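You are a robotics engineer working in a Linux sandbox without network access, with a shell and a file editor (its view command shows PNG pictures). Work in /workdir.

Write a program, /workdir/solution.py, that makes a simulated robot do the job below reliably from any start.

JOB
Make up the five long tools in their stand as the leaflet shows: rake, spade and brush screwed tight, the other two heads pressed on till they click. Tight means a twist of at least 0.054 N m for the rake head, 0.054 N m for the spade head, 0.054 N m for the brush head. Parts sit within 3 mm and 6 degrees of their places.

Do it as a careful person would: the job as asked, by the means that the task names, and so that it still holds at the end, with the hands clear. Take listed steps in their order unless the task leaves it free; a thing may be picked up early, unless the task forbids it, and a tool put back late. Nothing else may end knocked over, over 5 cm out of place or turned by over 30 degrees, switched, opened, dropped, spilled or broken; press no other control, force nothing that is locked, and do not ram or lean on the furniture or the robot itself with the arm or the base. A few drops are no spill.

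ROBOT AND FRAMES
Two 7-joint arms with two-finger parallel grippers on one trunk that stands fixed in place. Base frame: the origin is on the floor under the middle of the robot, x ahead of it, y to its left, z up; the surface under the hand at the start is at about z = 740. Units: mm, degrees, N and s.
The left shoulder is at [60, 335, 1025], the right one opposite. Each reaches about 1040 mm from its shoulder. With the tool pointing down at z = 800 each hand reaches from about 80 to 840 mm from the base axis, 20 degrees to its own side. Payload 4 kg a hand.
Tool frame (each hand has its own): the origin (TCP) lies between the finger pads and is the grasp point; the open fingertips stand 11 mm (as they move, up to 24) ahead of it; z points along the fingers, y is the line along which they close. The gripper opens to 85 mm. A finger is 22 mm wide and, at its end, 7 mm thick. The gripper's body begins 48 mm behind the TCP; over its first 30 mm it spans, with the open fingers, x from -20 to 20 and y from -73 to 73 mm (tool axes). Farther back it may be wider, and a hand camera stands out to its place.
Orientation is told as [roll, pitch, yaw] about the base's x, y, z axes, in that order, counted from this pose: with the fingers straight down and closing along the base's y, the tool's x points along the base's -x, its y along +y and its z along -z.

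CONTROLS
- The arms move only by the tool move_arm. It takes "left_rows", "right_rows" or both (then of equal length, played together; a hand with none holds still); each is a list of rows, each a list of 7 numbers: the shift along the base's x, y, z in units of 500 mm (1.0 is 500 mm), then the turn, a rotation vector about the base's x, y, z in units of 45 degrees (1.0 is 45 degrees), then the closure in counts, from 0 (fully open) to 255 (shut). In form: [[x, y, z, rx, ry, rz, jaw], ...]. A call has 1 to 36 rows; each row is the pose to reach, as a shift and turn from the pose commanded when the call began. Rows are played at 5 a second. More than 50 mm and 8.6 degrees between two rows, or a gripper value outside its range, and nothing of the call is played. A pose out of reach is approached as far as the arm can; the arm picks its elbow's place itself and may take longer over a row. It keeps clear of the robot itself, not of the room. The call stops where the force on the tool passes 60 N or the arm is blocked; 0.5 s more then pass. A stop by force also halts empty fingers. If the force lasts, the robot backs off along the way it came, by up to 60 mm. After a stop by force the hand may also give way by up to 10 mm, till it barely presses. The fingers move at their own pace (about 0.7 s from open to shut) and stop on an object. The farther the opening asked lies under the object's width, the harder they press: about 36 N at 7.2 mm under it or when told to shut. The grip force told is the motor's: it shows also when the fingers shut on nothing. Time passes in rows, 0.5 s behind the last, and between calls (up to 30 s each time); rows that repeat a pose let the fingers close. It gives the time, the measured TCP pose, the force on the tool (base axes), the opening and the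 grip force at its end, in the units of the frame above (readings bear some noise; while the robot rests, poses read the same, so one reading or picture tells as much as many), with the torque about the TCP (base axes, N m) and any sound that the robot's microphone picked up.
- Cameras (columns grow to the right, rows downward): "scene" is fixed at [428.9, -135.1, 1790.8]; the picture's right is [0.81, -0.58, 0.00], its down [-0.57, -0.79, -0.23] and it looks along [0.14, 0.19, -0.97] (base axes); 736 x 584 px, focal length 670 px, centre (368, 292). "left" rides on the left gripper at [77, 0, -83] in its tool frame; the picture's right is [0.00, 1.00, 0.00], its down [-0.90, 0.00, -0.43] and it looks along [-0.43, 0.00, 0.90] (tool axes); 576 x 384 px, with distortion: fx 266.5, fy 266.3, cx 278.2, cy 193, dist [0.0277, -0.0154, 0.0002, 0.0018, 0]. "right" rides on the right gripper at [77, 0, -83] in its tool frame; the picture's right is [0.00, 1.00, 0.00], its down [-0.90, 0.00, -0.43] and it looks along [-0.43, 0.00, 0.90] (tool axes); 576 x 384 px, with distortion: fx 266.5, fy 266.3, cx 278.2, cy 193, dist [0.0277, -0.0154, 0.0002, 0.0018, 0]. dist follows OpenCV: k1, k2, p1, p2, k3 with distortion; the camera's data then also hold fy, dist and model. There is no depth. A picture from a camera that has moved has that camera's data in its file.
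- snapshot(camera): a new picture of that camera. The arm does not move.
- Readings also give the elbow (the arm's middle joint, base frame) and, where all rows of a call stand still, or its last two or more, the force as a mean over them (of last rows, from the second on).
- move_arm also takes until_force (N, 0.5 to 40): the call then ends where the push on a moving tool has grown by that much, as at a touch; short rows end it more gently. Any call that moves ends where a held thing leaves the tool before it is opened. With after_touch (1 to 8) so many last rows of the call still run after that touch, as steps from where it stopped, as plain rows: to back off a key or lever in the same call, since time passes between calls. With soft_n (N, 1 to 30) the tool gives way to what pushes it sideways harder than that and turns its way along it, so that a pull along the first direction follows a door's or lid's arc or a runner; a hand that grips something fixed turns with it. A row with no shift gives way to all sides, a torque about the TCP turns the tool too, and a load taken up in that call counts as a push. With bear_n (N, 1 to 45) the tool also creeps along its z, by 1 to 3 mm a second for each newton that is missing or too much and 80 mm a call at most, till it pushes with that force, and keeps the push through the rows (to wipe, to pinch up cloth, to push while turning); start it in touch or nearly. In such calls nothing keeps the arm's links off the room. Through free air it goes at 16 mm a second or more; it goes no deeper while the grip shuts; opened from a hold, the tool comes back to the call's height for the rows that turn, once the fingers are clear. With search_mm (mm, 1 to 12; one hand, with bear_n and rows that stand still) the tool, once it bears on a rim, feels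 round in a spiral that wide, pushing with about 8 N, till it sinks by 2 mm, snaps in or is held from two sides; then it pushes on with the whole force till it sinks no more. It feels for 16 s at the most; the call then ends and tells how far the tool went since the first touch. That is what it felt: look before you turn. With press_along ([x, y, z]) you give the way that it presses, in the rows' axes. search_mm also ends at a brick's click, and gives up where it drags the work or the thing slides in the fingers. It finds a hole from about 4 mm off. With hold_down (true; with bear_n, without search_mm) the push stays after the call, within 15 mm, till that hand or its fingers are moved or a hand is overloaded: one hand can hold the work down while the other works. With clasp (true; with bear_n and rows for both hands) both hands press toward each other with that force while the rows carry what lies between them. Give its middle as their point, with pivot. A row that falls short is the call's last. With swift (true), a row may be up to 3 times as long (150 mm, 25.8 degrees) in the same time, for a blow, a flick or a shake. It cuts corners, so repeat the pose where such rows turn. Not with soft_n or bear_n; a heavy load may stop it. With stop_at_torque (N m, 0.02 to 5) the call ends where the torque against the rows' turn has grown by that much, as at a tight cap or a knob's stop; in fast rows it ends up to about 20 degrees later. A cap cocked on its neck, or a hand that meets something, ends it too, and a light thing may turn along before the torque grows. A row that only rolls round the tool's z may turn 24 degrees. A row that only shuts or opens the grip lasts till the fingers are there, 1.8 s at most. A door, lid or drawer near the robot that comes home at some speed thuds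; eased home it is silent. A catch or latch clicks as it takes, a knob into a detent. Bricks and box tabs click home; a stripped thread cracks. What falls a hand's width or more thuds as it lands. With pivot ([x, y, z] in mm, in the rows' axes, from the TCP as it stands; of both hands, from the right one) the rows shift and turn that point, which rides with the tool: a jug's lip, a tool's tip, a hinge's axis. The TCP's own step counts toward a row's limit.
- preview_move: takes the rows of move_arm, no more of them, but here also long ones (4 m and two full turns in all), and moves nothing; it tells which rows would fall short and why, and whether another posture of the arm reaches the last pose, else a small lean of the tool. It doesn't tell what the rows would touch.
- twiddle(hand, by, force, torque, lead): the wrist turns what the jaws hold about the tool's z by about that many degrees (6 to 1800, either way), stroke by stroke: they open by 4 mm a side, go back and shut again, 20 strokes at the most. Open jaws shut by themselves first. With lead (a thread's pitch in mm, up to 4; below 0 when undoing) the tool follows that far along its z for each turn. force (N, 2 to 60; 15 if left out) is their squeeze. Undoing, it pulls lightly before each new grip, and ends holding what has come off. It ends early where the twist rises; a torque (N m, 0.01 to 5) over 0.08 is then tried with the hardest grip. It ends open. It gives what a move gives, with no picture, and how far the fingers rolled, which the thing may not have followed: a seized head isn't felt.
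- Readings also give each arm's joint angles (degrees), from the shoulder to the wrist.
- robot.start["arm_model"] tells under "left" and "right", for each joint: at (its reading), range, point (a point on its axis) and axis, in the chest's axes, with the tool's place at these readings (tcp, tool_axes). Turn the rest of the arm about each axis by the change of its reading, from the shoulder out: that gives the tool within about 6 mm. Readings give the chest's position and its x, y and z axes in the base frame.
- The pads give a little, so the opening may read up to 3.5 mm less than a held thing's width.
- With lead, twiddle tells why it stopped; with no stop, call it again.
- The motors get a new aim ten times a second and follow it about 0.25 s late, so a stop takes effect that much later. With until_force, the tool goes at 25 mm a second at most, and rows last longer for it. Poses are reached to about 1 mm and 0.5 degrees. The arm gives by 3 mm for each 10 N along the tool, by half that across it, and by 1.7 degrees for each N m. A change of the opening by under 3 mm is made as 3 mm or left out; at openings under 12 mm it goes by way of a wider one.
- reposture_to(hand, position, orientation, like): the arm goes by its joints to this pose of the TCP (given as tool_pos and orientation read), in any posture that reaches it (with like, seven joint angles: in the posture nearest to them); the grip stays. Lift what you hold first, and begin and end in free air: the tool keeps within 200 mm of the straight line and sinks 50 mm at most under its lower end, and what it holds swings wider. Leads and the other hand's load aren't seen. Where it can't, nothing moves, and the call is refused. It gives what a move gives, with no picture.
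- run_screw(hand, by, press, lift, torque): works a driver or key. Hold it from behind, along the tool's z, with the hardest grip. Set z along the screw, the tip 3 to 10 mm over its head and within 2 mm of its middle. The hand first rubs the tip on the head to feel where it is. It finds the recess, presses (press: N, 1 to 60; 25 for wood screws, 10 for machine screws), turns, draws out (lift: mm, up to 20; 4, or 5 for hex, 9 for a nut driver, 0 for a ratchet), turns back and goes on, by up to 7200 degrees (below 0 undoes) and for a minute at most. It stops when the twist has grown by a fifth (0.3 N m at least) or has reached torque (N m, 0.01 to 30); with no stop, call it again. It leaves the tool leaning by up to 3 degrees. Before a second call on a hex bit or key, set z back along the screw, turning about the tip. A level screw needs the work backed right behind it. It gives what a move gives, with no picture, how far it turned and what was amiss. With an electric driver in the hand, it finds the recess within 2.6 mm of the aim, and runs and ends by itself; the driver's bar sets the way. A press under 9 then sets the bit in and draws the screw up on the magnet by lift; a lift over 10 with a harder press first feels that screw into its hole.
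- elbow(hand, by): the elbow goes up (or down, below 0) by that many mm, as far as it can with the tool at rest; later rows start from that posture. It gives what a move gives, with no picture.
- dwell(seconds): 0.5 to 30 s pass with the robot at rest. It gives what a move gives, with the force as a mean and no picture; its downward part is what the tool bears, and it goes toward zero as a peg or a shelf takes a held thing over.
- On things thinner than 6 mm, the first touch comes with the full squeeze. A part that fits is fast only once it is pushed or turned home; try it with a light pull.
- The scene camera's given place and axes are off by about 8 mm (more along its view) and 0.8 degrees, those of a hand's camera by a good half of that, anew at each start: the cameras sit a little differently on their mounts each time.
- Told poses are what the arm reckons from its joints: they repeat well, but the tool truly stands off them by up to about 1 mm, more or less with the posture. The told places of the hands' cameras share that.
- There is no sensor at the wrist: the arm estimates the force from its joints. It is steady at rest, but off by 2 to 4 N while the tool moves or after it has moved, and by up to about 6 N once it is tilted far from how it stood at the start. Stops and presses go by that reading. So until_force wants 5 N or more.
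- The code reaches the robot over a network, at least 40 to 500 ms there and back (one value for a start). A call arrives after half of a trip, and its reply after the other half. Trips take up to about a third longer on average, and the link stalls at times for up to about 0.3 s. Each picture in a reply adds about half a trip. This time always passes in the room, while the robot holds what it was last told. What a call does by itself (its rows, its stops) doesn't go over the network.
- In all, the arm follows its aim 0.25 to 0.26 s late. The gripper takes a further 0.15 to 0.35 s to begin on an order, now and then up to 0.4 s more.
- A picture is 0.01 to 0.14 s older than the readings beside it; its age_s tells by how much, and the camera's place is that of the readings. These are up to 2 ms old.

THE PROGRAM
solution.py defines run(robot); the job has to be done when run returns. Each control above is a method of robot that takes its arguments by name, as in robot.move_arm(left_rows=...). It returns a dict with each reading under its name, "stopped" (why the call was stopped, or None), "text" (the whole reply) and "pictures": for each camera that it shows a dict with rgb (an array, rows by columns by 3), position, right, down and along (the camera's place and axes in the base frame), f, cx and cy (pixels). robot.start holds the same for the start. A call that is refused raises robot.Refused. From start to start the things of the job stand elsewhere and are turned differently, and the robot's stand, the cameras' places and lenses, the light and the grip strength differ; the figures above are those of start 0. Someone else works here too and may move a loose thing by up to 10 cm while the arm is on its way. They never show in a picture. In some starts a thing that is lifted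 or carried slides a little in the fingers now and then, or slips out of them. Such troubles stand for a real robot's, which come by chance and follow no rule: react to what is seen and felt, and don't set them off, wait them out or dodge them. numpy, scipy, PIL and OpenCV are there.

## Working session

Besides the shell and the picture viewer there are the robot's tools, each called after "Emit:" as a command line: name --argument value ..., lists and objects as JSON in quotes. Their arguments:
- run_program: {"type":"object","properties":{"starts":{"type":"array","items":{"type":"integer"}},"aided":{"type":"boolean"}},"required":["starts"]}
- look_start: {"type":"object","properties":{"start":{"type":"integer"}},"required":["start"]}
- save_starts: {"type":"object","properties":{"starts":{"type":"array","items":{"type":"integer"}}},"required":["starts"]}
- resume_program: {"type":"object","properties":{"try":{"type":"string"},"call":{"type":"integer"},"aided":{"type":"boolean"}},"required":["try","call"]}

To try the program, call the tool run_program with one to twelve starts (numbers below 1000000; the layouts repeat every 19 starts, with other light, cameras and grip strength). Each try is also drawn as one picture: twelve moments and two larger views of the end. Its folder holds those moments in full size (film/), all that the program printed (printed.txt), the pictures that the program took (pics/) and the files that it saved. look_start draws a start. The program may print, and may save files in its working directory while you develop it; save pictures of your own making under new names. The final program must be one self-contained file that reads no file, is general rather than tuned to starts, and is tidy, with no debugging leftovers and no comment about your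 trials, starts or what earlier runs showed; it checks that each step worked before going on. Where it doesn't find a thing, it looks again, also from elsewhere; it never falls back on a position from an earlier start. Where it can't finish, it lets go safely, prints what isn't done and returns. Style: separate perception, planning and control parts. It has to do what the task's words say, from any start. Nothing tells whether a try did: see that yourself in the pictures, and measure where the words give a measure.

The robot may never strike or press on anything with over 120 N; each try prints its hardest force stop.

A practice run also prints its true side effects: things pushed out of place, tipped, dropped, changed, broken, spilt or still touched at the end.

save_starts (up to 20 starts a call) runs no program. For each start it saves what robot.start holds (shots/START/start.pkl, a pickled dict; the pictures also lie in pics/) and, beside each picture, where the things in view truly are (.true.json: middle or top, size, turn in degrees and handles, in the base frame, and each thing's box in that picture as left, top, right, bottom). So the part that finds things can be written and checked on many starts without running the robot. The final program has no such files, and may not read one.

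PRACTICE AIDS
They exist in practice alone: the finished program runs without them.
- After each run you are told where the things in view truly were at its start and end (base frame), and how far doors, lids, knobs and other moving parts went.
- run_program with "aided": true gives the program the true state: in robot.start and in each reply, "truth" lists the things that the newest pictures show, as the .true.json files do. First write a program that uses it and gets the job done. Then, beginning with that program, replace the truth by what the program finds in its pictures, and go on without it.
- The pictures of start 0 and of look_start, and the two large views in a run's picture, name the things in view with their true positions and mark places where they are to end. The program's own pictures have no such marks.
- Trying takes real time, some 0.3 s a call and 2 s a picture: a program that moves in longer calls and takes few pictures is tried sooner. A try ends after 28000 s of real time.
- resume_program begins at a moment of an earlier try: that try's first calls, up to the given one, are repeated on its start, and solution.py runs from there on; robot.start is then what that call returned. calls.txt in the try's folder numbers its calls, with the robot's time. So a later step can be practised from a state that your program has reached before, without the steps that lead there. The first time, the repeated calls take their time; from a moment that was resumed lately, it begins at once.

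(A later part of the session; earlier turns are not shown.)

```bash
cd /workdir; cp -r src src_v6; cat src/a_geom.py src/b_things.py src/c1_hand.py
```

```text
"""Makes up the five long tools in their stand: handles, ferrules, screw-on heads, press-on heads.

The file has four parts: geometry and the parts' sizes, perception, planning, and control.
Lengths are in mm, angles in degrees, forces in N, all in the robot's base frame unless said otherwise.
"""
import warnings
from contextlib import suppress
from copy import copy
from dataclasses import dataclass, field, replace
from functools import lru_cache, partial
from itertools import chain, islice

import cv2
import numpy as np
from scipy import ndimage
from scipy.optimize import least_squares, linear_sum_assignment
from scipy.spatial.transform import Rotation

# ======================================================================================================
# Geometry
# ======================================================================================================

X, Y, Z = np.eye(3)
FINGERS_DOWN = np.diag([-1.0, 1.0, -1.0])


def unit(v):
    v = np.asarray(v, float)
    return v / np.linalg.norm(v, axis=-1, keepdims=True)


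def heading(deg):
    return np.array([np.cos(np.radians(deg)), np.sin(np.radians(deg)), 0.0])


def bearing(v):
    return float(np.degrees(np.arctan2(v[1], v[0])))


def wrap(deg):
    return (deg + 180.0) % 360.0 - 180.0


def turn(axis, deg):
    return Rotation.from_rotvec(np.radians(deg) * unit(axis)).as_matrix()


def from_rpy(rpy):
    return Rotation.from_euler("xyz", rpy, degrees=True).as_matrix() @ FINGERS_DOWN


def to_rpy(R):
    with warnings.catch_warnings(action="ignore"):  # a level tool has many equally good sets of angles
        return Rotation.from_matrix(R @ FINGERS_DOWN).as_euler("xyz", degrees=True)


def tool_axes(camera_side, lean=0.0, roll=0.0):
    """Fingers down with the camera towards the bearing `camera_side`; `lean` swings the fingers that way too."""
    return from_rpy([0.0, lean, camera_side + 180.0]) @ turn(X, roll)


@dataclass(frozen=True, eq=False)
class Pose:
    p: np.ndarray
    R: np.ndarray

    def shifted(self, d):
        return Pose(self.p + d, self.R)

    def turned(self, R, about=None):
        about = self.p if about is None else about
        return Pose(about + R @ (self.p - about), R @ self.R)

    def world(self, local):
        return self.p + np.asarray(local, float) @ self.R.T

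    def local(self, world):
        return (np.asarray(world, float) - self.p) @ self.R

    def way_to(self, other):
        """The shift and the rotation vector (degrees) that lead to the other pose."""
        return other.p - self.p, Rotation.from_matrix(other.R @ self.R.T).as_rotvec(degrees=True)


# ======================================================================================================
# The kit, and what is known of the workplace
# ======================================================================================================

COLOURS = ("red", "yellow", "green", "blue", "white")
SLOTS = range(5)
TABLE = 740.0
STAND_HALF, STAND_HEIGHT = np.array([147.0, 40.0]), 42.0
HOLE_PITCH, HOLE_ROW, HOLE_SIDE, HOLE_DEPTH, DOT_ROW, DOT_RADIUS = 55.0, 8.0, 16.7, 32.0, -20.0, 8.0
GRIP_LENGTH, SHAFT_END, SHAFT_RADIUS, STUD_RADIUS = 80.0, 150.0, 4.0, 2.5
SOCKET_LENGTH, SOCKET_RADIUS = 14.0, 6.75
LEAFLET_HALF, LEAFLET_LENGTH, LEAFLET_SLOPE = 210.0, 345.0, 51.0


@dataclass(frozen=True)
class Kind:
    """A sort of part. Lengths along it count from its base: the butt of a handle, the mouth of a head."""
    name: str
    role: str
    slot: int
    length: float
    width: float        # across the fingers, where it is gripped
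    hold: float         # how far along it the fingers may reach
    bulk: tuple         # the greatest half width and half thickness
    rest: tuple         # height of the base and slope of the axis as it lies on the table
    screwed: bool = False

    @property
    def bladed(self):
        """Whether it is wider than thick, so that it matters how it faces."""
        return self.bulk[0] > self.bulk[1]


HANDLES = [Kind(f"{colour} handle", "handle", slot, 160.0, 16.0, 77.0, (8.0, 8.0), (8.0, 0.0))
           for slot, colour in enumerate(COLOURS)]
FERRULE = Kind("ferrule", "ferrule", -1, 15.0, 16.0, 19.0, (8.0, 8.0), (8.0, 0.0))
RAKE = Kind("rake", "head", 0, 44.0, 13.5, 15.5, (14.0, 6.75), (9.3, -11.0), screwed=True)
SPADE = Kind("spade", "head", 1, 52.0, 13.5, 15.5, (12.0, 6.75), (8.9, -9.0), screwed=True)
BRUSH = Kind("brush", "head", 2, 40.0, 13.5, 15.5, (7.5, 7.5), (6.75, 1.0), screwed=True)
TAMPER = Kind("tamper", "head", 3, 42.0, 13.5, 15.5, (13.5, 13.5), (7.9, 7.5))
WIPER = Kind("wiper", "head", 4, 46.0, 13.5, 15.5, (14.0, 8.0), (8.0, 0.0))
HEADS = [RAKE, SPADE, BRUSH, TAMPER, WIPER]
# The leaflet's panels, as lists of (kind of part, its slot in the stand).
LEAFLET = [list(zip(HANDLES, SLOTS)), [(FERRULE, slot) for slot in SLOTS],
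           [(head, head.slot) for head in HEADS[:3]], [(head, head.slot) for head in HEADS[3:]]]


@dataclass(frozen=True, eq=False)
class Part:
    """A part and its frame: the origin is its base, z its axis, y the way in which it is widest."""
    kind: Kind
    pose: Pose

    @staticmethod
    def lying(kind, middle, direction):
        height, slope = kind.rest
        R = turn(Z, direction) @ turn(Y, 90.0 - slope)
        base = np.array([*middle[:2], 0.0]) - R[:, 2] * kind.length / 2
        return Part(kind, Pose(np.array([*base[:2], TABLE + height]), R))

    @staticmethod
    def standing(kind, base, facing=0.0):
        return Part(kind, Pose(np.asarray(base, float), turn(Z, facing)))

    @property
    def axis(self):
        return self.pose.R[:, 2]

    @property
    def slope(self):
        return np.degrees(np.arcsin(np.clip(self.axis[2], -1.0, 1.0)))

    @property
    def steep(self):
        """Whether it is a short part that stands on one of its ends."""
        return abs(self.slope) > 45.0 and self.kind.role != "handle"

    @property
    def raised(self):
        """Whether it leans, is on its head or edge, or lies on something, as it may after a fall."""
        return self.middle[2] > TABLE + 15.0 or self.on_edge

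    @property
    def on_edge(self):
        return self.kind is WIPER and abs(self.pose.R[2, 1]) > 0.7

    @property
    def middle(self):
        return self.at(self.kind.length / 2)

    def at(self, length):
        return self.pose.p + length * self.axis

    def rolled(self, deg):
        return Part(self.kind, Pose(self.pose.p, self.pose.R @ turn(Z, deg)))

    def held_by(self, tool):
        """The same part, told in the tool's frame."""
        return Part(self.kind, Pose(tool.local(self.pose.p), tool.R.T @ self.pose.R))

    def carried_to(self, tool):
        """A part told in the tool's frame, now in the base frame."""
        return Part(self.kind, Pose(tool.world(self.pose.p), tool.R @ self.pose.R))


@dataclass(frozen=True, eq=False)
class Stand:
    """The middle of the stand's top, and the bearing from its red end to its white end."""
    top: np.ndarray
    yaw: float

    @property
    def pose(self):
        return Pose(self.top, turn(Z, self.yaw))

    @property
    def inward(self):
        """The bearing, square to the row of holes, that leads away from the robot."""
        return wrap(2 * (self.yaw + 90.0)) / 2

    def is_under(self, points, margin=0.0):
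        return (np.abs(self.pose.local(points)[..., :2]) < STAND_HALF + margin).all(axis=-1)

    def hole(self, slot):
        return self.pose.world([(slot - 2) * HOLE_PITCH, HOLE_ROW, 0.0])

    def dot(self, slot):
        return self.pose.world([(slot - 2) * HOLE_PITCH, DOT_ROW, 0.6])

    def seated(self, kind, slot):
        """A part as it sits when it is home."""
        height = {"handle": 0.0, "ferrule": GRIP_LENGTH, "head": SHAFT_END}[kind.role] - HOLE_DEPTH
        return Part.standing(kind, self.hole(slot) + height * Z, self.inward)


@dataclass
class World:
    """What is known of the workplace. The first values are cautious limits that hold until it has been seen."""
    front: float = 300.0        # x of the table's edge
    wall: float = 470.0         # y of the wall on the left
    border: float = -450.0      # y where the neighbour's mat begins
    leaflet: tuple = (np.array([760.0, 0.0]), 0.0, 600.0)   # middle of its foot, bearing of its lean, half width
    stand: Stand = None
    loose: list = field(default_factory=list)
    fitted: set = field(default_factory=set)                # (role, slot)
    missed: list = field(default_factory=list)              # (kind, side, lean) of each grasp that came to nothing

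    def without(self, part):
        return replace(self, loose=[other for other in self.loose if other is not part])

    def in_stand(self):
        kinds = {"handle": HANDLES, "ferrule": [FERRULE] * 5, "head": HEADS}
        return [self.stand.seated(kinds[role][slot], slot) for role, slot in sorted(self.fitted)]


# ======================================================================================================
# Control: one arm
# ======================================================================================================

class Mishap(Exception):
    """A step did not work out; it may be worth another go."""


class NoWay(Mishap):
    """An arm found no way, and has not moved into anything."""


class GivenUp(Exception):
    """There were too many mishaps."""


def jaw_for(opening):
    return float(np.interp(opening, [0.0, 18.5, 38.5, 85.0], [255.0, 200.0, 140.0, 0.0]))


class Hand:
    """One arm: its orders and its latest readings."""

    def __init__(self, robot, side):
        self.robot, self.side = robot, side
        self.chain = Chain(robot.start["arm_model"][side], np.array(robot.start["chest position"]))
        self.jaw, self.opening, self.load, self.fix, self.clicks = 0.0, 85.0, None, np.zeros(9), 0
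        self._read(robot.start)
        self.aim = self.pose

    def _read(self, reply):
        side = self.side
        self.pose = Pose(reply[f"{side}_tool_pos"] + self.fix[6:], from_rpy(reply[f"{side}_orientation"]))
        self.q = np.array(reply[f"{side}_joint angles"], float)
        self.width = reply[f"{side}_gripper_width"]
        self.force, self.torque = (np.array(reply[f"{side}_{name}"], float) for name in ("wrist_force", "torque"))
        self.clicks += any(sound in str(reply.get("heard")) for sound in ("snap", "click"))
        return reply

    def correct(self, fix):
        """Takes on a correction of the camera and of the arm's told place; see Picture."""
        self.pose, self.aim, self.fix = *(pose.shifted(fix[6:] - self.fix[6:]) for pose in (self.pose, self.aim)), fix

    def _play(self, rows, goal, **options):
        reply = self._read(self.robot.move_arm(**{f"{self.side}_rows": rows}, **options))
        strayed = np.linalg.norm(self.pose.p - goal.p) > 3.0
        self.aim = self.pose if reply["stopped"] or strayed else goal
        return reply

    def line(self, goal, step=25.0, turn_step=8.0, **options):
        """Moves straight to a pose; tells whether the call was stopped on the way."""
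        shift, twist = self.aim.way_to(goal)
        count = int(np.clip(np.ceil(max(np.linalg.norm(shift) / step, np.linalg.norm(twist) / turn_step)), 1, 36))
        rows = [[*(shift * k / count / 500), *(twist * k / count / 45), self.jaw] for k in range(1, count + 1)]
        return bool(self._play(rows, goal, **options)["stopped"])

    def go(self, goal, **options):
        """Moves straight to a pose that has to be reached."""
        for _ in range(2):
            if self.line(goal, **options):
                break
            if self.aim is goal:
                return
        raise Mishap(f"the {self.side} hand did not get where it should")

    def follow(self, *legs):
        """Goes through legs in one call. Each is an opening, which is set first, and the poses that come after."""
        rows, pose = [], self.aim
        for opening, poses in legs:
            self.opening, jaw, self.jaw = opening, self.jaw, jaw_for(opening)
            for pose in [pose] * (jaw != self.jaw) + poses + poses[-1:]:
                shift, twist = self.aim.way_to(pose)
                rows.append([*(shift / 500), *(twist / 45), self.jaw])
        if self._play(rows, pose)["stopped"] or np.linalg.norm(self.pose.p - pose.p) > 5.0:
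            raise Mishap(f"the {self.side} hand did not get where it should")

    def trim(self, goal):
        """Takes out what is left of the way to a pose, by the readings."""
        for _ in range(3):
            shift, twist = self.pose.way_to(goal)
            if np.linalg.norm(shift) < 0.7 and np.linalg.norm(twist) < 0.7:
                return
            self.go(Pose(self.aim.p + shift, goal.R @ self.pose.R.T @ self.aim.R))

    def sink(self, depth, force, step=3.0):
        """Goes down by that much at most, or till it meets that force, and stays there without pressing on."""
        goal = self.aim.shifted(-depth * Z)
        if not self.line(goal, step=step, until_force=force) and self.pose.p[2] > goal.p[2] + 2.0:
            self.aim = goal
            self.line(goal.shifted((self.pose.p[2] - goal.p[2]) * Z))

    def open(self, opening):
        self.opening, self.load = opening, None
        self._set_jaw(jaw_for(opening))

    def shut(self):
        self._set_jaw(jaw_for(0.0))
        self.opening = self.width

    def _set_jaw(self, jaw):
        if jaw != self.jaw:
            self.jaw = jaw
            self._play([[0.0] * 6 + [jaw]], self.aim)

    @property
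    def empty(self):
        return self.load is None or self.width < 2.0

    def holds(self, width):
        return 0.73 * width < self.width < width + 2.5

    def rest(self, seconds=0.5):
        self._read(self.robot.dwell(seconds=seconds))

    def twist_about(self, axis):
        """The torque that the hand reads about an upright axis through a point, in N m."""
        self.rest()
        return self.torque[2] + np.cross(self.pose.p - axis, self.force)[2] / 1000

    def swing(self, q):
        """Goes by the joints to a posture; tells whether the robot agreed to."""
        self.aim = Pose(*self.chain.forward(q)[:2])
        try:
            reply = self.robot.reposture_to(hand=self.side, position=(self.aim.p - self.fix[6:]).tolist(),
                                            orientation=to_rpy(self.aim.R).tolist(), like=q.tolist())
        except self.robot.Refused:
            self.aim = self.pose
            return False
        if self._read(reply)["stopped"] or np.linalg.norm(self.pose.p - self.aim.p) > 5.0:
            self.aim = self.pose
            raise Mishap(f"the {self.side} arm was stopped on its way")
        return True

    def picture(self):
        self.rest()
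        data = self.robot.snapshot(camera=self.side)["pictures"][self.side]
        return Picture(data, self.pose.shifted(-self.fix[6:]), self.width, self.fix)
```

```bash
cd /workdir; cat src/s1_picture.py src/s2_stand.py
```

```text
# ======================================================================================================
# Perception: pictures, and the outlines of things in them
# ======================================================================================================

class Picture:
    """A picture of a hand's camera. The nine numbers of `fix` correct the camera's told place on the hand (mm),
    its told axes (degrees), and the told place of the hand itself (mm)."""

    def __init__(self, data, tool, opening, fix):
        self.tone = np.log(np.asarray(data["rgb"], np.float32) + 16.0)  # a colour cast only shifts these values
        self.told_tool, self.opening = tool, opening
        self.focal = np.array([data["f"], data.get("fy", data["f"])])
        self.centre, self.lens = np.array([data["cx"], data["cy"]]), np.array(data.get("dist", np.zeros(5)), float)
        axes = Rotation.from_matrix(np.array([data["right"], data["down"], data["along"]]).T).as_matrix()
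        self.told = Pose(np.array(data["position"], float), axes)
        self.correct(fix)

    def correct(self, fix):
        """Sets the camera's place, and marks what the fingers hide from there."""
        self.eye, self.tool = self.corrected(fix).shifted(fix[6:]), self.told_tool.shifted(fix[6:])
        self.clear = np.ones(self.tone.shape[:2], np.float32)
        margin = 0.5 if self.opening < 40.0 else 2.5 if np.any(fix) else 7.0
        self.clear = self.behind([self.tool.world(corners) for corners in finger_bodies(self.opening)], margin).clear

    def corrected(self, fix):
        return Pose(self.told.world(fix[:3]), self.told.R @ Rotation.from_rotvec(fix[3:6], degrees=True).as_matrix())

    def behind(self, bodies, margin=2.0):
        """The same picture, less what some convex bodies (arrays of corners) hide."""
        rest = copy(self)
        rest.clear = self.clear.copy()
        for corners in bodies:
            corners = np.linspace(corners, corners[:, None], 5).reshape(-1, 3) if len(corners) < 20 else corners
            local = self.eye.local(corners)
            corners = corners[local[:, 2] > np.abs(local[:, :2]).max(axis=1) / 1.5]
            if len(corners) > 2:
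                hull = cv2.convexHull(self.project(corners).round().astype(np.int32))
                cv2.fillConvexPoly(rest.clear, hull, 0)
                cv2.polylines(rest.clear, [hull], True, 0, 1 + round(2 * margin / self.pixel_size(corners.mean(axis=0))))
        return rest

    def project(self, points, eye=None):
        local = (eye or self.eye).local(points)
        x, y = np.moveaxis((local[..., :2] / np.maximum(local[..., 2:], 1.0)).clip(-1.5, 1.5), -1, 0)
        k1, k2, p1, p2, k3 = self.lens
        r2 = x * x + y * y
        gain = 1 + r2 * (k1 + r2 * (k2 + r2 * k3))
        bent = [x * gain + 2 * p1 * x * y + p2 * (r2 + 2 * x * x), y * gain + p1 * (r2 + 2 * y * y) + 2 * p2 * x * y]
        return np.stack(bent, -1) * self.focal + self.centre

    def pixel_size(self, point):
        return max(self.eye.local(point)[2], 30.0) / self.focal[0]

    def read(self, pixels):
        """The tones at a table of pixels, and whether each is in plain view."""
        pixels = np.asarray(pixels, np.float32)
        return (cv2.remap(self.tone, pixels, None, cv2.INTER_LINEAR, borderMode=cv2.BORDER_REPLICATE),
                cv2.remap(self.clear, pixels, None, cv2.INTER_LINEAR) > 0.99)

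    def sample(self, points):
        return self.read(self.project(points))

    def grey(self, stand):
        """The tone of the mat round the stand."""
        points = grid(np.arange(-220.0, 130.0, 8.0), np.arange(-270.0, 400.0, 8.0), TABLE) + stand.top * [1, 1, 0]
        tones, seen = self.behind([stand_corners(stand)]).sample(points)
        tones = tones[seen] if seen.sum() > 30 else self.tone[::8, ::8].reshape(-1, 3)
        warmth = tones[:, 0] - tones[:, 2]
        return np.median(tones[warmth <= np.percentile(warmth, 15) + 0.15], axis=0)


def grid(xs, ys, z):
    return np.stack(np.broadcast_arrays(xs[:, None], ys[None, :], z), -1)


def shifted(image, di, dj):
    """An image whose element [i, j] is the given one's [i + di, j + dj]."""
    return np.roll(image, (-round(di), -round(dj)), (0, 1))


def box(x, y, low, high):
    return np.array([[i * x, j * y, z] for i in (-1, 1) for j in (-1, 1) for z in (low, high)], float)


def turned_body(*rings):
    """The corners of a round body, from its (length along, radius) pairs."""
    return np.array([r * heading(a) + s * Z for s, r in rings for a in range(0, 360, 15)])


def finger_bodies(opening):
    """The fingers and their links as convex bodies in the tool's frame."""
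    h, tip = opening / 2, fingertip(opening)
    knee, heel = finger_links(opening)
    finger = [np.r_[box(11.0, 3.5, tip - 1.0, tip) + (h + 3.5) * Y, box(11.0, 6.5, tip - 38.0, tip - 9.0) + (h + 6.5) * Y],
              np.r_[box(19.0, 8.0, tip - 52.0, tip - 37.0) + (h + 8.0) * Y, box(19.0, 8.0, -85.0, -75.0) + 13.0 * Y],
              np.r_[box(14.5, 7.5, -7.5, 9.0) + [0.0, *knee], box(14.5, 7.5, -7.5, 7.5) + [0.0, *heel]]]
    return [body * [1, side, 1] for body in finger for side in (-1, 1)]


def stand_corners(stand):
    return stand.pose.world(box(*STAND_HALF, -STAND_HEIGHT, 0.0))


@lru_cache(maxsize=None)
def bodies_of(kind):
    """A part as convex bodies: (material, corners in the part's frame)."""
    if kind.role == "handle":
        return [(COLOURS[kind.slot], box(8.0, 8.0, 0.0, GRIP_LENGTH)),
                ("wood", turned_body((GRIP_LENGTH, SHAFT_RADIUS), (SHAFT_END - 3.0, SHAFT_RADIUS), (SHAFT_END, 3.3))),
                ("brass", turned_body((SHAFT_END, STUD_RADIUS), (kind.length - 1.5, STUD_RADIUS), (kind.length, 1.2)))]
    if kind is FERRULE:
        return [("copper", turned_body((0.0, 8.0), (15.0, 8.0))),
                ("bore", turned_body((15.0, 5.3))), ("bore", turned_body((0.0, 5.3)))]
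    blade = np.array([[x, side * y, s] for s, y in ((17, 6.5), (22.5, 11.5), (38.5, 11.2), (52, 0))
                      for side in (-1, 1) for x in (-0.9, 0.9)])
    sponge = np.concatenate([box(8.0, 10.5, 20.5, 42.5), box(4.5, 14.0, 20.5, 42.5), box(4.5, 10.5, 17.0, 46.0),
                             box(6.6, 12.6, 18.4, 44.6), box(7.0, 13.0, 20.5, 42.5), box(7.0, 10.5, 18.0, 45.0)])
    bulk = {RAKE: [("steel", box(1.5, 14.0, 17.0, 27.0))]
            + [("tine", box(1.2, 1.2, 27.0, 44.0) + y * Y) for y in np.linspace(-12.8, 12.8, 5)],
            SPADE: [("steel", blade)],
            BRUSH: [("bristle", turned_body((17.0, 5.5), (40.0, 7.5)))],
            TAMPER: [("cork", turned_body((17.0, 10.6), (41.0, 13.5), (42.0, 12.5)))],
            WIPER: [("sponge", sponge)]}[kind]
    return [("brass", turned_body((0.0, SOCKET_RADIUS), (SOCKET_LENGTH, SOCKET_RADIUS), (17.0, 5.5)))] + bulk


def bodies_at(part):
    return [(material, part.pose.world(corners)) for material, corners in bodies_of(part.kind)]


def corners_of(parts):
    return [corners for part in parts for _, corners in bodies_at(part)]


def tool_corners(world):
    """What stands up out of the stand."""
    return [np.maximum(corners, [-np.inf, -np.inf, world.stand.top[2]]) for corners in corners_of(world.in_stand())]


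# Next to the mat's grey: the range of lightness, of red less green, and of green less blue.
MATERIALS = {
    "red": ((-1.4, 0.5), (0.35, 1.3), (-0.15, 0.15)),
    "yellow": ((-0.9, 0.5), (-0.03, 0.3), (0.5, 1.5)),
    "green": ((-1.4, 0.45), (-0.8, -0.2), (0.12, 0.75)),
    "blue": ((-1.3, 0.45), (-0.65, -0.13), (-0.8, -0.27)),
    "white": ((-0.3, 1.0), (-0.08, 0.05), (-0.2, 0.03)),
    "wood": ((-0.3, 0.6), (0.02, 0.2), (0.12, 0.42)),
    "brass": ((-1.3, 0.45), (0.08, 0.47), (0.3, 1.2)),
    "copper": ((-1.45, 0.3), (0.28, 0.9), (0.12, 0.75)),
    "bore": ((-2.0, -0.85), (0.15, 0.8), (-0.07, 0.35)),
    "steel": ((-0.3, 0.9), (-0.07, 0.05), (-0.2, 0.04)),
    "tine": ((-0.6, 0.8), (-0.07, 0.07), (-0.2, 0.05)),
    "bristle": ((-1.7, -0.65), (-0.03, 0.12), (-0.12, 0.08)),
    "cork": ((-0.45, 0.6), (-0.02, 0.26), (0.1, 0.48)),
    "sponge": ((-0.9, 0.35), (0.08, 0.6), (0.6, 1.3)),
}
SHADES = np.array([[1 / 3, 1, 0], [1 / 3, -1, 1], [1 / 3, 0, -1]], np.float32)


def likeness(tones, ranges):
    """How well tones, taken from the mat's, suit a material's ranges: 0 to 1."""
    ranges = np.asarray(ranges, np.float32)
    shades = tones @ SHADES
    out = np.maximum(np.maximum(ranges[..., 0] - shades, shades - ranges[..., 1]), 0) / np.float32([0.3, 0.12, 0.14])
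    return np.exp(-np.square(out).sum(-1))


def edginess(step):
    """How clear an edge a step in tone makes: 0 to 1."""
    size = np.sqrt(np.square(step).mean(-1))
    return size / (size + 0.2)


@dataclass(frozen=True, eq=False)
class Outline:
    """Points on the edges that an eye sees, their outward directions, points well inside, and the material there."""
    points: np.ndarray
    outward: np.ndarray
    inner: np.ndarray
    ranges: np.ndarray

    @staticmethod
    def of(bodies, eye, spacing):
        centre = np.mean([corners.mean(axis=0) for _, corners in bodies], axis=0)
        distance, view = np.linalg.norm(centre - eye), unit(centre - eye)
        plane = np.linalg.svd(view[None])[2][1:]

        def flat(points):
            return (points - eye) @ plane.T * (distance / ((points - eye) @ view))[:, None]

        nearer, columns = [], []
        for material, corners in sorted(bodies, key=lambda body: np.linalg.norm(body[1].mean(axis=0) - eye)):
            ring = corners[cv2.convexHull(flat(corners).astype(np.float32), returnPoints=False)[:, 0]]
            ring = np.r_[ring, ring[:1]]
            starts, sides = flat(ring)[:-1], np.diff(flat(ring), axis=0)
            lengths = np.linalg.norm(sides, axis=1) + 1e-9
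            normals = sides[:, ::-1] * [1, -1] / lengths[:, None]
            ends = np.cumsum(lengths)
            along = np.arange(spacing / 2, ends[-1], spacing)
            side = np.searchsorted(ends, along)
            points = ring[side + 1] + (ring[side] - ring[side + 1]) * ((ends[side] - along) / lengths[side])[:, None]
            shown = np.ones(len(points), bool)
            for other_starts, other_normals in nearer:
                shown &= ((flat(points)[:, None] - other_starts) * other_normals).sum(-1).max(axis=1) > 0.3
            nearer.append((starts, normals))
            outward = normals[side] @ plane
            depth = np.minimum(((flat(points) - flat(corners).mean(axis=0)) * normals[side]).sum(-1), 3.5)
            ranges = np.broadcast_to(MATERIALS[material], (len(points), 3, 2))
            columns.append([column[shown] for column in (points, outward, points - depth[:, None] * outward, ranges)])
        return Outline(*(np.concatenate(column) for column in zip(*columns)))

    @property
    def weights(self):
        """The few points at the ends of a long thing count more than the many along its sides."""
        return np.square(self.outward @ self.outward.T).mean(axis=1) ** -0.7

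    def across(self, picture):
        return unit(picture.project(self.points + 0.1 * self.outward) - picture.project(self.points))

    def match(self, picture, grey, move):
        """For each of a batch of motions: how well each point lies on an edge of its colour, and how much it counts."""
        pixels, across = picture.project(move(self.points)), self.across(picture)
        (inside, seen), (outside, also_seen) = picture.read(pixels - across), picture.read(pixels + across)
        colour = 1.0 if grey is None else likeness(picture.sample(move(self.inner))[0] - grey, self.ranges)
        return edginess(inside - outside) * (0.3 + 0.7 * colour), (seen & also_seen) * self.weights

    def gaps(self, picture, move):
        """For a batch of like motions: how many pixels each point lies from the edge next to it, and how sure that is."""
        pixels, across, steps = picture.project(move(self.points)), self.across(picture), np.linspace(-2.5, 2.5, 11)
        tones, seen = picture.read(pixels[0] + steps[:, None, None] * across)
        slopes = np.square(np.square(np.diff(np.exp(tones), axis=0)).sum(-1)) + 1e-6
        edge = (steps[1:] - 0.25) @ slopes / slopes.sum(axis=0)
        return ((pixels - pixels[0]) * across).sum(-1) - edge, seen.all(axis=0) * edginess(tones[2] - tones[-3]) ** 2


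def search(score, spans, steps, finest):
    """The best offsets within some spans: a grid of the given steps first, then finer ones round the best."""
    steps = np.array(steps, float)
    axes = [np.arange(-np.ceil(span / step), np.ceil(span / step) + 1) for span, step in zip(spans, steps)]
    offsets = np.stack(np.meshgrid(*axes, indexing="ij"), -1).reshape(-1, len(steps)) * steps
    around = np.stack(np.meshgrid(*[(0, -1, 1)] * len(steps), indexing="ij"), -1).reshape(-1, len(steps))
    best = offsets[np.argmax(score(offsets))]
    for _ in range(25):
        choice = np.argmax(score(best + around * steps / 2))
        best = best + around[choice] * steps / 2
        if choice == 0:
            steps = steps / 2
        if steps[0] <= finest:
            break
    return best


# ======================================================================================================
# Perception: the stand, the cameras' true places, and the bounds of the workplace
# ======================================================================================================

# The step in tone from the stand's wood to each of its dots, and to a hole.
DOT_STEPS = unit([[0.15, -0.8, -0.45], [0.2, 0.45, -0.45], [-0.85, 0.05, -0.05], [-0.7, -0.05, 0.7], [0.15, 0.45, 0.9]])
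HOLE_STEP = unit([-1.0, -0.9, -0.6])
MARKS = [(np.array([(slot - 2) * HOLE_PITCH, DOT_ROW, 0.6]), DOT_STEPS[slot]) for slot in SLOTS] + \
        [(np.array([(slot - 2) * HOLE_PITCH, HOLE_ROW, 0.0]), HOLE_STEP) for slot in SLOTS]
BARE_WOOD = 17.0    # of the table's top, round the mat
CELL, REACH = 2.0, 890.0
XS, YS = np.arange(300.0, 1040.0, CELL), np.arange(-560.0, 740.0, CELL)


def blend(pictures, z, maps_of):
    """Maps over the level z from the pictures' own: their mean, in which the nearest pictures count most, their
    highest values, and where any is known."""
    points, total, highest, weights = grid(XS, YS, z), 0.0, 0.0, 1e-9
    for picture in pictures:
        tones, seen = picture.sample(points)
        seen, maps = cv2.erode(seen.astype(np.uint8), np.ones((3, 3))), np.array(maps_of(picture, tones))
        weight = (seen * (300.0 / np.linalg.norm(points - picture.eye.p, axis=-1)) ** 8).astype(np.float32)
        total, highest, weights = total + maps * weight, np.maximum(highest, maps * seen), weights + weight
    return total / weights, highest, weights > 1e-4


def find_stand(pictures):
    """Looks all over for the row of dots and holes."""
    def spots(_, tones):
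        middle = cv2.blur(tones, (5, 5))
        steps = np.array([middle - shifted(cv2.blur(tones, (2, 2)), *(6.5 * heading(a)[:2])) for a in range(0, 360, 45)])
        return [np.sort(steps @ np.float32(step), axis=0)[1].clip(0.0, 0.3) for step in (*DOT_STEPS, HOLE_STEP)]

    maps = [cv2.GaussianBlur(cv2.dilate(image, np.ones((2, 2))), (0, 0), 1.0)
            for image in blend(pictures, TABLE + STAND_HEIGHT, spots)[0]]
    found = []
    for yaw in np.arange(-180.0, 180.0, 3.0):
        score = sum(shifted(maps[min(i, 5)], *(turn(Z, yaw) @ place / CELL)[:2]) * (1.0 if i < 5 else 0.4)
                    for i, (place, _) in enumerate(MARKS))
        i, j = np.unravel_index(np.argmax(score), score.shape)
        found.append((score[i, j], XS[i], YS[j], yaw))
    score, x, y, yaw = max(found)
    return Stand(np.array([x, y, TABLE + STAND_HEIGHT]), yaw) if score > 0.45 else None


def stand_marks(picture, stand, span):
    """The dots and empty holes that should show, as rows of their place on the stand and their pixel, which is
    not a number where a mark is not found within the span."""
    square = np.array([HOLE_SIDE / 2 * (heading(a) + share * heading(a + 90)) for a in range(0, 360, 90)
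                       for share in np.linspace(-0.7, 0.7, 6)])
    shapes = [(DOT_RADIUS * turned_body((0, 1)), turned_body((0, 1))),
              (square, np.repeat([heading(a) for a in range(0, 360, 90)], 6, axis=0))]
    marks = []
    for i, (place, step) in enumerate(MARKS):
        rim, outward = shapes[i >= 5]
        shown = picture.sample(stand.pose.world(place + rim)[None])[1][0]
        if shown.mean() < 0.45:
            continue
        pixels = picture.project(stand.pose.world(place + rim[shown]))
        across = unit(picture.project(stand.pose.world(place + rim[shown] + 0.1 * outward[shown])) - pixels)

        def steps(offsets):
            inside, outside = (picture.read(pixels + offsets[:, None] + side * across)[0] for side in (-1, 1))
            return (inside - outside) @ step

        size = picture.pixel_size(stand.pose.world(place))
        offset = search(lambda offsets: np.sqrt(steps(offsets).clip(0.0, None)).mean(axis=1), [span / size] * 2, [1.5] * 2, 0.1)
        found = np.percentile(steps(offset[None]), 12) > 0.1
        marks.append([*place, *(picture.project(stand.pose.world(place)) + (offset if found else np.nan))])
    return np.array(marks).reshape(-1, 5)


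def adjust(pictures, stand, span, fix=None):
    """Fits the stand, and with `fix` also the camera's correction, to the marks. Gives the stand, the fix, and for
    each picture whether each of its marks is where they put it."""
    marks = [stand_marks(picture, stand, span) for picture in pictures]

    def errors(values):
        pose = Stand(stand.top + values[:3], stand.yaw + values[3]).pose
        eyes = [picture.eye if fix is None else picture.corrected(values[4:]) for picture in pictures]
        return [picture.project(pose.world(seen[:, :3]), eye) - seen[:, 3:] for picture, seen, eye in zip(pictures, marks, eyes)]

    def residuals(values):
        height = stand.top[2] + values[2] - TABLE - STAND_HEIGHT
        doubts = [*values[:2] / 100, 2.0 * values[3]] if fix is None else values[4:] / 30
        return np.r_[np.nan_to_num(np.concatenate(errors(values))).ravel(), 0.35 * height, doubts]

    values = least_squares(residuals, np.r_[np.zeros(4), [] if fix is None else fix], loss="cauchy", f_scale=0.7).x
    agree = [np.linalg.norm(error, axis=1) < 1.2 for error in errors(values)]
    return Stand(stand.top + values[:3], stand.yaw + values[3]), values[4:], agree


def calibrate(pictures, stand):
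    """A camera's correction and the stand's place as its arm sees it; None if the views of the stand are too poor
    or do not agree, as when it has been moved between them."""
    fix = np.zeros(6)
    for span in (12.0, 4.0):
        stand, fix, agree = adjust(pictures, stand, span, fix)
        for picture in pictures:
            picture.correct(np.r_[fix, 0.0, 0.0, 0.0])
    sound = sum(map(sum, agree)) >= 20 and all(marks.mean() > 0.55 for marks in agree if len(marks) > 4)
    return (fix, stand) if sound and np.linalg.norm(fix[:3]) < 20.0 else None


def mean_stand(stands):
    x, y, _ = np.mean([stand.top for stand in stands], axis=0)
    return Stand(np.array([x, y, TABLE + STAND_HEIGHT]), bearing(sum(heading(stand.yaw) for stand in stands)))


def refit_stand(pictures, world):
    """The stand's place if it still is about where it was, else None."""
    stand, _, agree = adjust([picture.behind(tool_corners(world), 1.0) for picture in pictures], world.stand, 9.0)
    agree = np.concatenate(agree)
    return stand if agree.sum() >= 2 and agree.mean() > 0.45 else None


def recover_stand(picture, world):
    """The stand's place if it has been moved but still shows in a picture, else None."""
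    stand = find_stand([picture])
    return stand and refit_stand([picture], replace(world, stand=stand))


def find_limits(pictures, world):
    """The world with the table's edge, the wall, the neighbour's mat and the leaflet, as far as they show."""
    def shades(picture, tones):
        return np.moveaxis((tones - picture.grey(world.stand)) @ SHADES, -1, 0)

    def mat_ends(share, places, start, way):
        """The first of the places, going one way from the start, where hardly any of the grey mat shows."""
        beyond = places[(share < 0.15) & (way * (places - start) > 0)]
        return beyond[::way][0] if len(beyond) else places[::way][-1]

    (light, red, yellow), _, known = blend([p.behind([stand_corners(world.stand)], 6.0) for p in pictures], TABLE, shades)
    mat, (x, y, _) = known & (red + yellow < 0.13) & (light > -0.7), world.stand.top
    across = mat[(XS > 480) & (XS < 780)].mean(axis=0)
    along = mat[:, (YS > y - 250) & (YS < y + 400)].mean(axis=1)
    return replace(world, wall=mat_ends(across, YS, y + 170, 1) + BARE_WOOD, border=mat_ends(across, YS, y - 170, -1),
                   front=mat_ends(along, XS, x - 60, -1) - BARE_WOOD, leaflet=find_leaflet(light, known) or world.leaflet)


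def find_leaflet(light, known):
    """Its foot is a long straight edge with white paper behind it."""
    rise = (shifted(light, 1.5, 0) + shifted(light, 4, 0) - shifted(light, -1.5, 0) - shifted(light, -4, 0)) / 2
    rise = (rise.clip(0.0, 0.25) * (shifted(light, 2, 0) > 0.05) * shifted(known, 4, 0) * shifted(known, -4, 0))
    found = []
    for lean in np.arange(-25.0, 25.1, 0.5):
        slope = -np.tan(np.radians(lean))
        level = cv2.warpAffine(rise.astype(np.float32), np.array([[1, 0, 0], [slope, 1, -slope * len(YS) / 2]]),
                               rise.shape[::-1], flags=cv2.WARP_INVERSE_MAP | cv2.INTER_LINEAR)
        score = cv2.blur(level, (round(2 * LEAFLET_HALF * np.cos(np.radians(lean)) / CELL), 1)) * (XS > 650)[:, None]
        i, j = np.unravel_index(np.argmax(score), score.shape)
        found.append((score[i, j], XS[i] + slope * (YS[j] - YS.mean()), YS[j], lean))
    score, x, y, lean = max(found)
    return (np.array([x, y]), lean, LEAFLET_HALF + 10.0) if score > 0.13 else None
```

```bash
cd /workdir; cat src/s4_parts.py
```

```text
# ======================================================================================================
# Perception: parts on the table, in the hand and in the stand
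# ======================================================================================================

FAINT, FAIR, CLEAR = 0.3, 0.35, 0.5  # qualities of a fit: under the first it is none, over the last it is beyond doubt


def motion(about, shifts, turns):
    """A batch of rigid motions, as a function of points; the turns are rotation vectors in degrees."""
    R = Rotation.from_rotvec(turns, degrees=True).as_matrix()
    return lambda points: (points - about) @ R.transpose(0, 2, 1) + (about + shifts)[:, None]


def fit_part(views, part, about, freedoms, spans, bodies=None, caution=0.0):
    """Moves a part till its outline suits the views, which are (picture, the mat's tone) pairs. Each of the
    freedoms is a shift and a turn about a point, worth about 1 mm. With caution, it moves no farther than the
    views give cause for. Gives (quality from 0 to 1, part)."""
    freedoms, bodies = np.array(freedoms, float), bodies or bodies_at(part)
    size = min(picture.pixel_size(part.middle) for picture, _ in views)
    spacing = max(2.0 * size, np.ptp(np.concatenate([corners for _, corners in bodies]), axis=0).max() / 50)
    outlines = [Outline.of(bodies, picture.eye.p, spacing) for picture, _ in views]

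    def moves(offsets):
        return motion(about, *np.hsplit(offsets @ freedoms, 2))

    def quality(offsets):
        good, weight = map(np.hstack, zip(*(o.match(*view, moves(offsets)) for o, view in zip(outlines, views))))
        return (good * weight).sum(axis=1) / np.maximum(weight.sum(axis=1), 0.5 * outlines[0].weights.sum())

    best = search(lambda offsets: quality(offsets) - caution * np.linalg.norm(offsets, axis=1),
                  spans, [np.clip(2.0 * size, 1.0, 1.5)] * len(spans), 0.2)
    score, nudges = float(quality(best[None])[0]), np.eye(len(spans) + 1, len(spans), -1)
    for _ in range(6):
        gaps, weight = map(np.hstack, zip(*(o.gaps(view[0], moves(best + nudges)) for o, view in zip(outlines, views))))
        slopes, weight = gaps[1:] - gaps[0], weight / (1 + np.square(gaps[0] / 0.6)) / (weight.sum() + 1e-6)
        stiffness = (slopes * weight) @ slopes.T + (caution / 5 + 1e-3) * np.eye(len(spans))
        best = best - np.linalg.solve(stiffness, (slopes * weight) @ gaps[0] + caution / 5 * best).clip(-1.5, 1.5)
    shift, twist = np.split(best @ freedoms, 2)
    pose = part.pose.turned(Rotation.from_rotvec(twist, degrees=True).as_matrix(), about).shifted(shift)
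    return score, Part(part.kind, pose)


def slide(direction):
    return [*direction, 0.0, 0.0, 0.0]


def swivel(axis, radius):
    return [0.0, 0.0, 0.0, *np.degrees(axis / radius)]


def table_views(pictures, world, raised=False):
    """The pictures less what the tools hide and, unless a raised part is sought, the stand; each with the mat's tone."""
    hiding = tool_corners(world) + ([] if raised else [stand_corners(world.stand)])
    return [(picture.behind(hiding, 3.0), picture.grey(world.stand)) for picture in pictures]


def best_views(views, part):
    def merit(view):
        seen = view[0].sample(np.concatenate(corners_of([part]))[None])[1].mean()
        return seen ** 3 / np.linalg.norm(view[0].eye.p - part.middle) ** 2

    views = sorted(views, key=merit, reverse=True)[:3]
    return [view for view in views if merit(view) >= (0.1 if part.raised else 0.35) * merit(views[0])]


def fit_loose(views, part, span):
    """Fits a loose part, which keeps its height and slope."""
    views, along = best_views(views, part), heading(bearing(part.axis))
    if part.kind is FERRULE and part.steep:
        return fit_part(views, part, part.middle, [slide(X), slide(Y)], [span, span])
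    freedoms = [slide(along), slide(np.cross(Z, along)), swivel(Z, part.kind.length / 2)]
    quality, part = fit_part(views, part, part.middle, freedoms, [span + part.kind.length / 40, span, 3.0])
    return quality * trust(part), part


def trust(part):
    """A lying ferrule's plain outline suits much else, too."""
    return 0.8 if part.kind is FERRULE and not part.steep else 1.0


def fit_fallen(views, part):
    """Fits a part that may rest in any way."""
    (x, y, z), kind = part.pose.R.T, part.kind
    freedoms = [slide(z), slide(y), slide(x), swivel(x, kind.length / 2), swivel(y, kind.length / 2), swivel(z, kind.bulk[0])]
    for _ in range(2):
        quality, part = fit_part(best_views(views, part), part, part.middle, freedoms, [1.0, 1.0, 1.0, 1.0, 1.0, 0.0],
                                 caution=0.002)
    return quality, part


def usual_shapes(kind):
    """The ways in which a part rests on the bare table, each over the origin and pointing along x."""
    return [Part.lying(kind, np.zeros(2), 0.0)] + [Part.standing(kind, TABLE * Z)] * (kind is FERRULE)


def fallen_shapes(kind):
    """The other ways in which it may have come to rest: on the stand, leaning on something, or on its head."""
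    shapes = [Part(kind, shape.pose.shifted(STAND_HEIGHT * Z)) for shape in usual_shapes(kind)]
    if kind.role == "handle":
        shapes += [Part(kind, Pose((TABLE + 7.5) * Z, turn(Y, 90.0 - slope))) for slope in (12.0, 25.0, 38.0)]
    elif kind in (BRUSH, TAMPER, WIPER):
        shapes += [Part(kind, Pose((TABLE + kind.length) * Z, turn(Y, 180.0)))]
    if kind is WIPER:
        shapes += [Part(kind, Pose((TABLE + kind.bulk[0]) * Z, turn(Y, 90.0))).rolled(90.0)]
    return shapes


def candidates(views, world, shapes, count):
    """Likely places for each of some shapes, whose gripped ends lie at about one height."""
    materials = sorted({material for shape in shapes for material, _ in bodies_of(shape.kind)})
    greys, level = dict(views), np.mean([corners_of([shape])[0][:, 2].mean() for shape in shapes])

    def maps_of(picture, tones):
        edges = [edginess(shifted(tones, i, j) - shifted(tones, -i, -j)) for i, j in ((1, 0), (1, 1), (0, 1), (-1, 1))]
        colours = [likeness(tones - greys[picture], MATERIALS[material]) for material in materials]
        return edges + colours + [np.full(edges[0].shape, value, np.float32) for value in picture.eye.p]

    maps, highest, known = blend(list(greys), level, maps_of)
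    maps[4:-3] = (maps[4:-3] + highest[4:-3]) / 2   # glare can take the colour out of a part in any one picture
    foot, lean, half = world.leaflet
    places = grid(XS, YS, level)
    sheet = Pose(np.array([*foot, 0.0]), turn(Z, lean)).local(places)
    within = (places[..., :2] > [world.front - 15.0, world.border - 130.0]) & (places[..., :2] < [REACH, world.wall - 5.0])
    allowed = known & within.all(axis=-1) & ((sheet[..., 0] < -4.0) | (np.abs(sheet[..., 1]) > half))
    if level > world.stand.top[2] + 3.0:
        allowed &= world.stand.is_under(places, 25.0)
    busy = cv2.blur(maps[:4].mean(axis=0), (13, 13)) * allowed
    for shape in shapes:
        material, corners = bodies_at(shape)[0]
        anchor = np.array([*corners.mean(axis=0)[:2], level])
        rank = cv2.blur(maps[4 + materials.index(material)], (5, 5)) * busy
        cells = np.argpartition(-rank.ravel(), 3000)[:3000]
        cells = cells[rank.ravel()[cells] > 0.0]
        spots = places.reshape(-1, 3)[cells]
        rays = spots - maps[-3:].reshape(3, -1).T[cells]
        slants = (rays[:, None, :2] / rays[:, None, 2:]).astype(np.float32)
        outline = Outline.of(bodies_at(shape), [0.0, 0.0, 1e4], max(3.0, shape.kind.length / 25))
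        layers = [4 + [MATERIALS[m] for m in materials].index(tuple(map(tuple, r))) for r in outline.ranges]
        directions = np.arange(0.0, 360.0, 4.0 if shape.kind.role == "handle" else 12.0)
        directions = directions[:1] if shape.steep and shape.kind is not WIPER else directions

        def looked_up(layer, points, direction):
            points = ((points - anchor) @ turn(Z, direction).T / CELL).astype(np.float32)
            i, j = np.moveaxis(np.rint(points[:, :2] - (slants * points[:, 2:] if shape.raised else 0.0)).astype(int), -1, 0)
            return maps.take(cells[:, None] + (np.array(layer) * len(XS) + i) * len(YS) + j, mode="clip")

        scores = []
        for direction in directions:
            bins = np.round([(bearing(n) + direction) / 45.0 for n in outline.outward]).astype(int) % 4
            colours = looked_up(layers, outline.inner, direction)
            scores.append((looked_up(bins, outline.points, direction) * (0.3 + 0.7 * colours)).mean(axis=1))
        best = np.max(scores, axis=0)
        for _ in range(count(shape.kind) if len(cells) else 0):
            k = np.argmax(best)
            spin_by = turn(Z, directions[np.argmax(scores, axis=0)[k]])
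            yield Part(shape.kind, shape.pose.turned(spin_by, anchor).shifted(spots[k] - anchor))
            best[np.linalg.norm(spots - spots[k], axis=1) < 14.0] = -1.0


def share_out(fits, wanted):
    """One of the (quality, part) fits for each wanted kind, as far as they go, and no two on the same spot."""
    sites = []      # each holds the fits that are rivals for one spot, the best first
    for quality, part in sorted(fits, key=lambda fit: fit[0], reverse=True):
        if quality > FAINT:
            site = next((site for site in sites if gap_between(part, site[0][1]) < 9.0), None)
            sites.append([(quality, part)]) if site is None else site.append((quality, part))
    table = [[next((fit for fit in site if fit[1].kind is kind), (0.0, None)) for site in sites] for kind in wanted]
    merits = np.reshape([[fit[0] ** 2 for fit in row] for row in table], (len(wanted), len(sites)))
    chosen = linear_sum_assignment(merits, maximize=True)
    return [table[i][j] for i, j in zip(*chosen) if table[i][j][1] is not None]


def find_parts(pictures, world, wanted, fallen):
    """(quality, part) for those of the wanted kinds, one entry for each part, that show. With `fallen`, those
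    that are not clearly seen on the bare table are also sought where and how a fall may have left them."""
    if not wanted or not pictures:
        return []
    views, kinds = table_views(pictures, world), list(dict.fromkeys(wanted))
    shapes = [shape for kind in kinds for shape in usual_shapes(kind)]
    parts = candidates(views, world, shapes, lambda kind: {"handle": 2, "ferrule": 14, "head": 5}[kind.role])
    fits = [fit for fit in (fit_loose(views, part, 3.0) for part in parts) if fit[1].middle[0] > world.front - 8.0]
    sure = [part for quality, part in share_out(fits, wanted) if quality > CLEAR]
    for kind in kinds if fallen else ():
        if sum(part.kind is kind for part in sure) < wanted.count(kind):
            fits += find_fallen([picture.behind(corners_of(sure), 1.0) for picture in pictures], world, kind)
    return share_out(fits, wanted)


def find_fallen(pictures, world, kind):
    """(quality, part) for the likeliest places of a raised part."""
    views = table_views(pictures, world, raised=True)
    fits = [fit_loose(views, part, 3.0) for shape in fallen_shapes(kind) for view in views
            for part in candidates([view], world, [shape], lambda kind: 3 if kind is FERRULE else 2)]
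    fits = [fit_fallen(views, part) for _, part in sorted(fits, key=lambda fit: fit[0], reverse=True)[:6]]
    return [(0.9 * quality * trust(part), part) for quality, part in fits]     # with so much freedom, a fit proves less


def gap_between(a, b):
    """The least distance between the axes of two parts."""
    first, second = (np.linspace(part.at(4.0), part.at(part.kind.length - 4.0), 25) for part in (a, b))
    return np.linalg.norm(first[:, None] - second, axis=-1).min()


def refit_loose(picture, world, part):
    """(quality, part) for a loose part, from close by, where a ferrule also shows whether it stands or lies."""
    views = table_views([picture], world, part.raised)
    if not part.raised and not part.steep:
        part = Part.lying(part.kind, part.middle, bearing(part.axis))
    quality, part = fit_loose(views, part, 7.0)
    if part.kind is FERRULE and not part.raised:
        shapes = [Part.lying(FERRULE, part.middle, direction) for direction in range(0, 180, 30)]
        shapes.append(Part.standing(FERRULE, [*part.middle[:2], TABLE]))
        rival = max((fit_loose(views, shape, 3.0) for shape in shapes), key=lambda fit: fit[0])
        return rival if rival[0] > quality + 0.03 else (quality, part)
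    return quality, part


def roll_of(picture, part):
    """By how much a held blade is rolled between the pads. The slant of the edges of its near face tells that."""
    material, corners = bodies_of(part.kind)[1]
    face = corners[corners[:, 0] * part.pose.local(picture.eye.p)[0] > 0]
    view, y = unit(part.middle - picture.eye.p), picture.tool.R[:, 1]
    freedoms = [swivel(part.axis, 12.0), slide(y), slide(np.cross(y, view)), slide(3 * view), swivel(y, 12.0)]
    _, seen = fit_part([(picture, None)], part, part.at(28.0), freedoms, [2.0, 0.0, 0.0, 1.0, 1.0],
                       [(material, part.pose.world(face)), bodies_at(part)[0]], caution=0.002)
    return part.pose.way_to(seen.pose)[1] @ part.axis


def refit_held(picture, held):
    """(quality, part in the tool's frame) for a held part, which may have slid or swung between the pads.
    In the hand's shade its colours tell nothing, and only a handle is long enough to show how far off it is."""
    part, (x, y, z), views = held.carried_to(picture.tool), picture.tool.R.T, [(picture, None)]
    upward = np.cross(y, unit(part.middle - picture.eye.p))
    quality, seen = fit_part(views, part, part.middle, [slide(y), slide(upward)], [3.0, 9.0], caution=0.005)
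    if part.kind.role == "handle":
        part = Part(part.kind, part.pose.shifted((seen.middle - part.middle) @ y * y))
        bodies = bodies_at(part) + [(COLOURS[part.kind.slot], part.pose.world(box(8.0, 8.0, GRIP_LENGTH, GRIP_LENGTH)))]
        freedoms = [slide(x), slide(z), swivel(y, 70.0), slide(y)]
        quality, seen = fit_part(views, part, part.at(70.0), freedoms, [10.0, 5.0, 6.0, 0.0], bodies, caution=0.01)
    elif part.kind.screwed and part.kind.bladed:
        seen = seen.rolled(roll_of(picture, seen))
    if part.kind.role == "head":    # a push off its middle tips it between the pads
        pivot, freedoms = part.at(SOCKET_LENGTH / 2), [slide(y), slide(upward), swivel(y, 30.0)]
        rivals = [fit_part(views, Part(part.kind, part.pose.turned(turn(y, angle), pivot)), pivot, freedoms, [1.0, 3.0, 4.0])
                  for angle in (-50.0, -30.0, 30.0, 50.0)]
        quality, seen = max([(quality, seen)] + [(score - 0.1, rival) for score, rival in rivals], key=lambda fit: fit[0])
    return quality, seen.held_by(picture.tool)


@dataclass(frozen=True)
class Seat:
    """How a part sits in the stand: how far above its home, and how far anticlockwise from its proper facing."""
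    height: float
    facing: float

    @staticmethod
    def mean(seats):
        doubled = sum(heading(2 * seat.facing) for seat in seats)
        return Seat(np.mean([seat.height for seat in seats]), bearing(doubled) / 2)


def refit_seated(picture, world, kind, slot):
    """(quality, seat) for a part in the stand. A blade may face any way; of two that look alike, the nearer counts."""
    home, views = world.stand.seated(kind, slot), [(picture, picture.grey(world.stand))]
    freedoms = [slide(Z), slide(unit(np.cross(Z, home.middle - picture.eye.p)))] + [swivel(Z, 12.0)] * kind.bladed
    fits = []
    for facing in range(-80, 100, 20) if kind.bladed else [0]:
        quality, part = fit_part(views, home.rolled(facing), home.pose.p, freedoms, [9.0, 2.0, 2.0][:len(freedoms)], caution=0.004)
        fits.append((quality, Seat(part.pose.p[2] - home.pose.p[2], wrap(2 * (bearing(part.pose.R[:, 0]) - world.stand.inward)) / 2)))
    return max(fits, key=lambda fit: fit[0] - 0.001 * abs(fit[1].facing))
```

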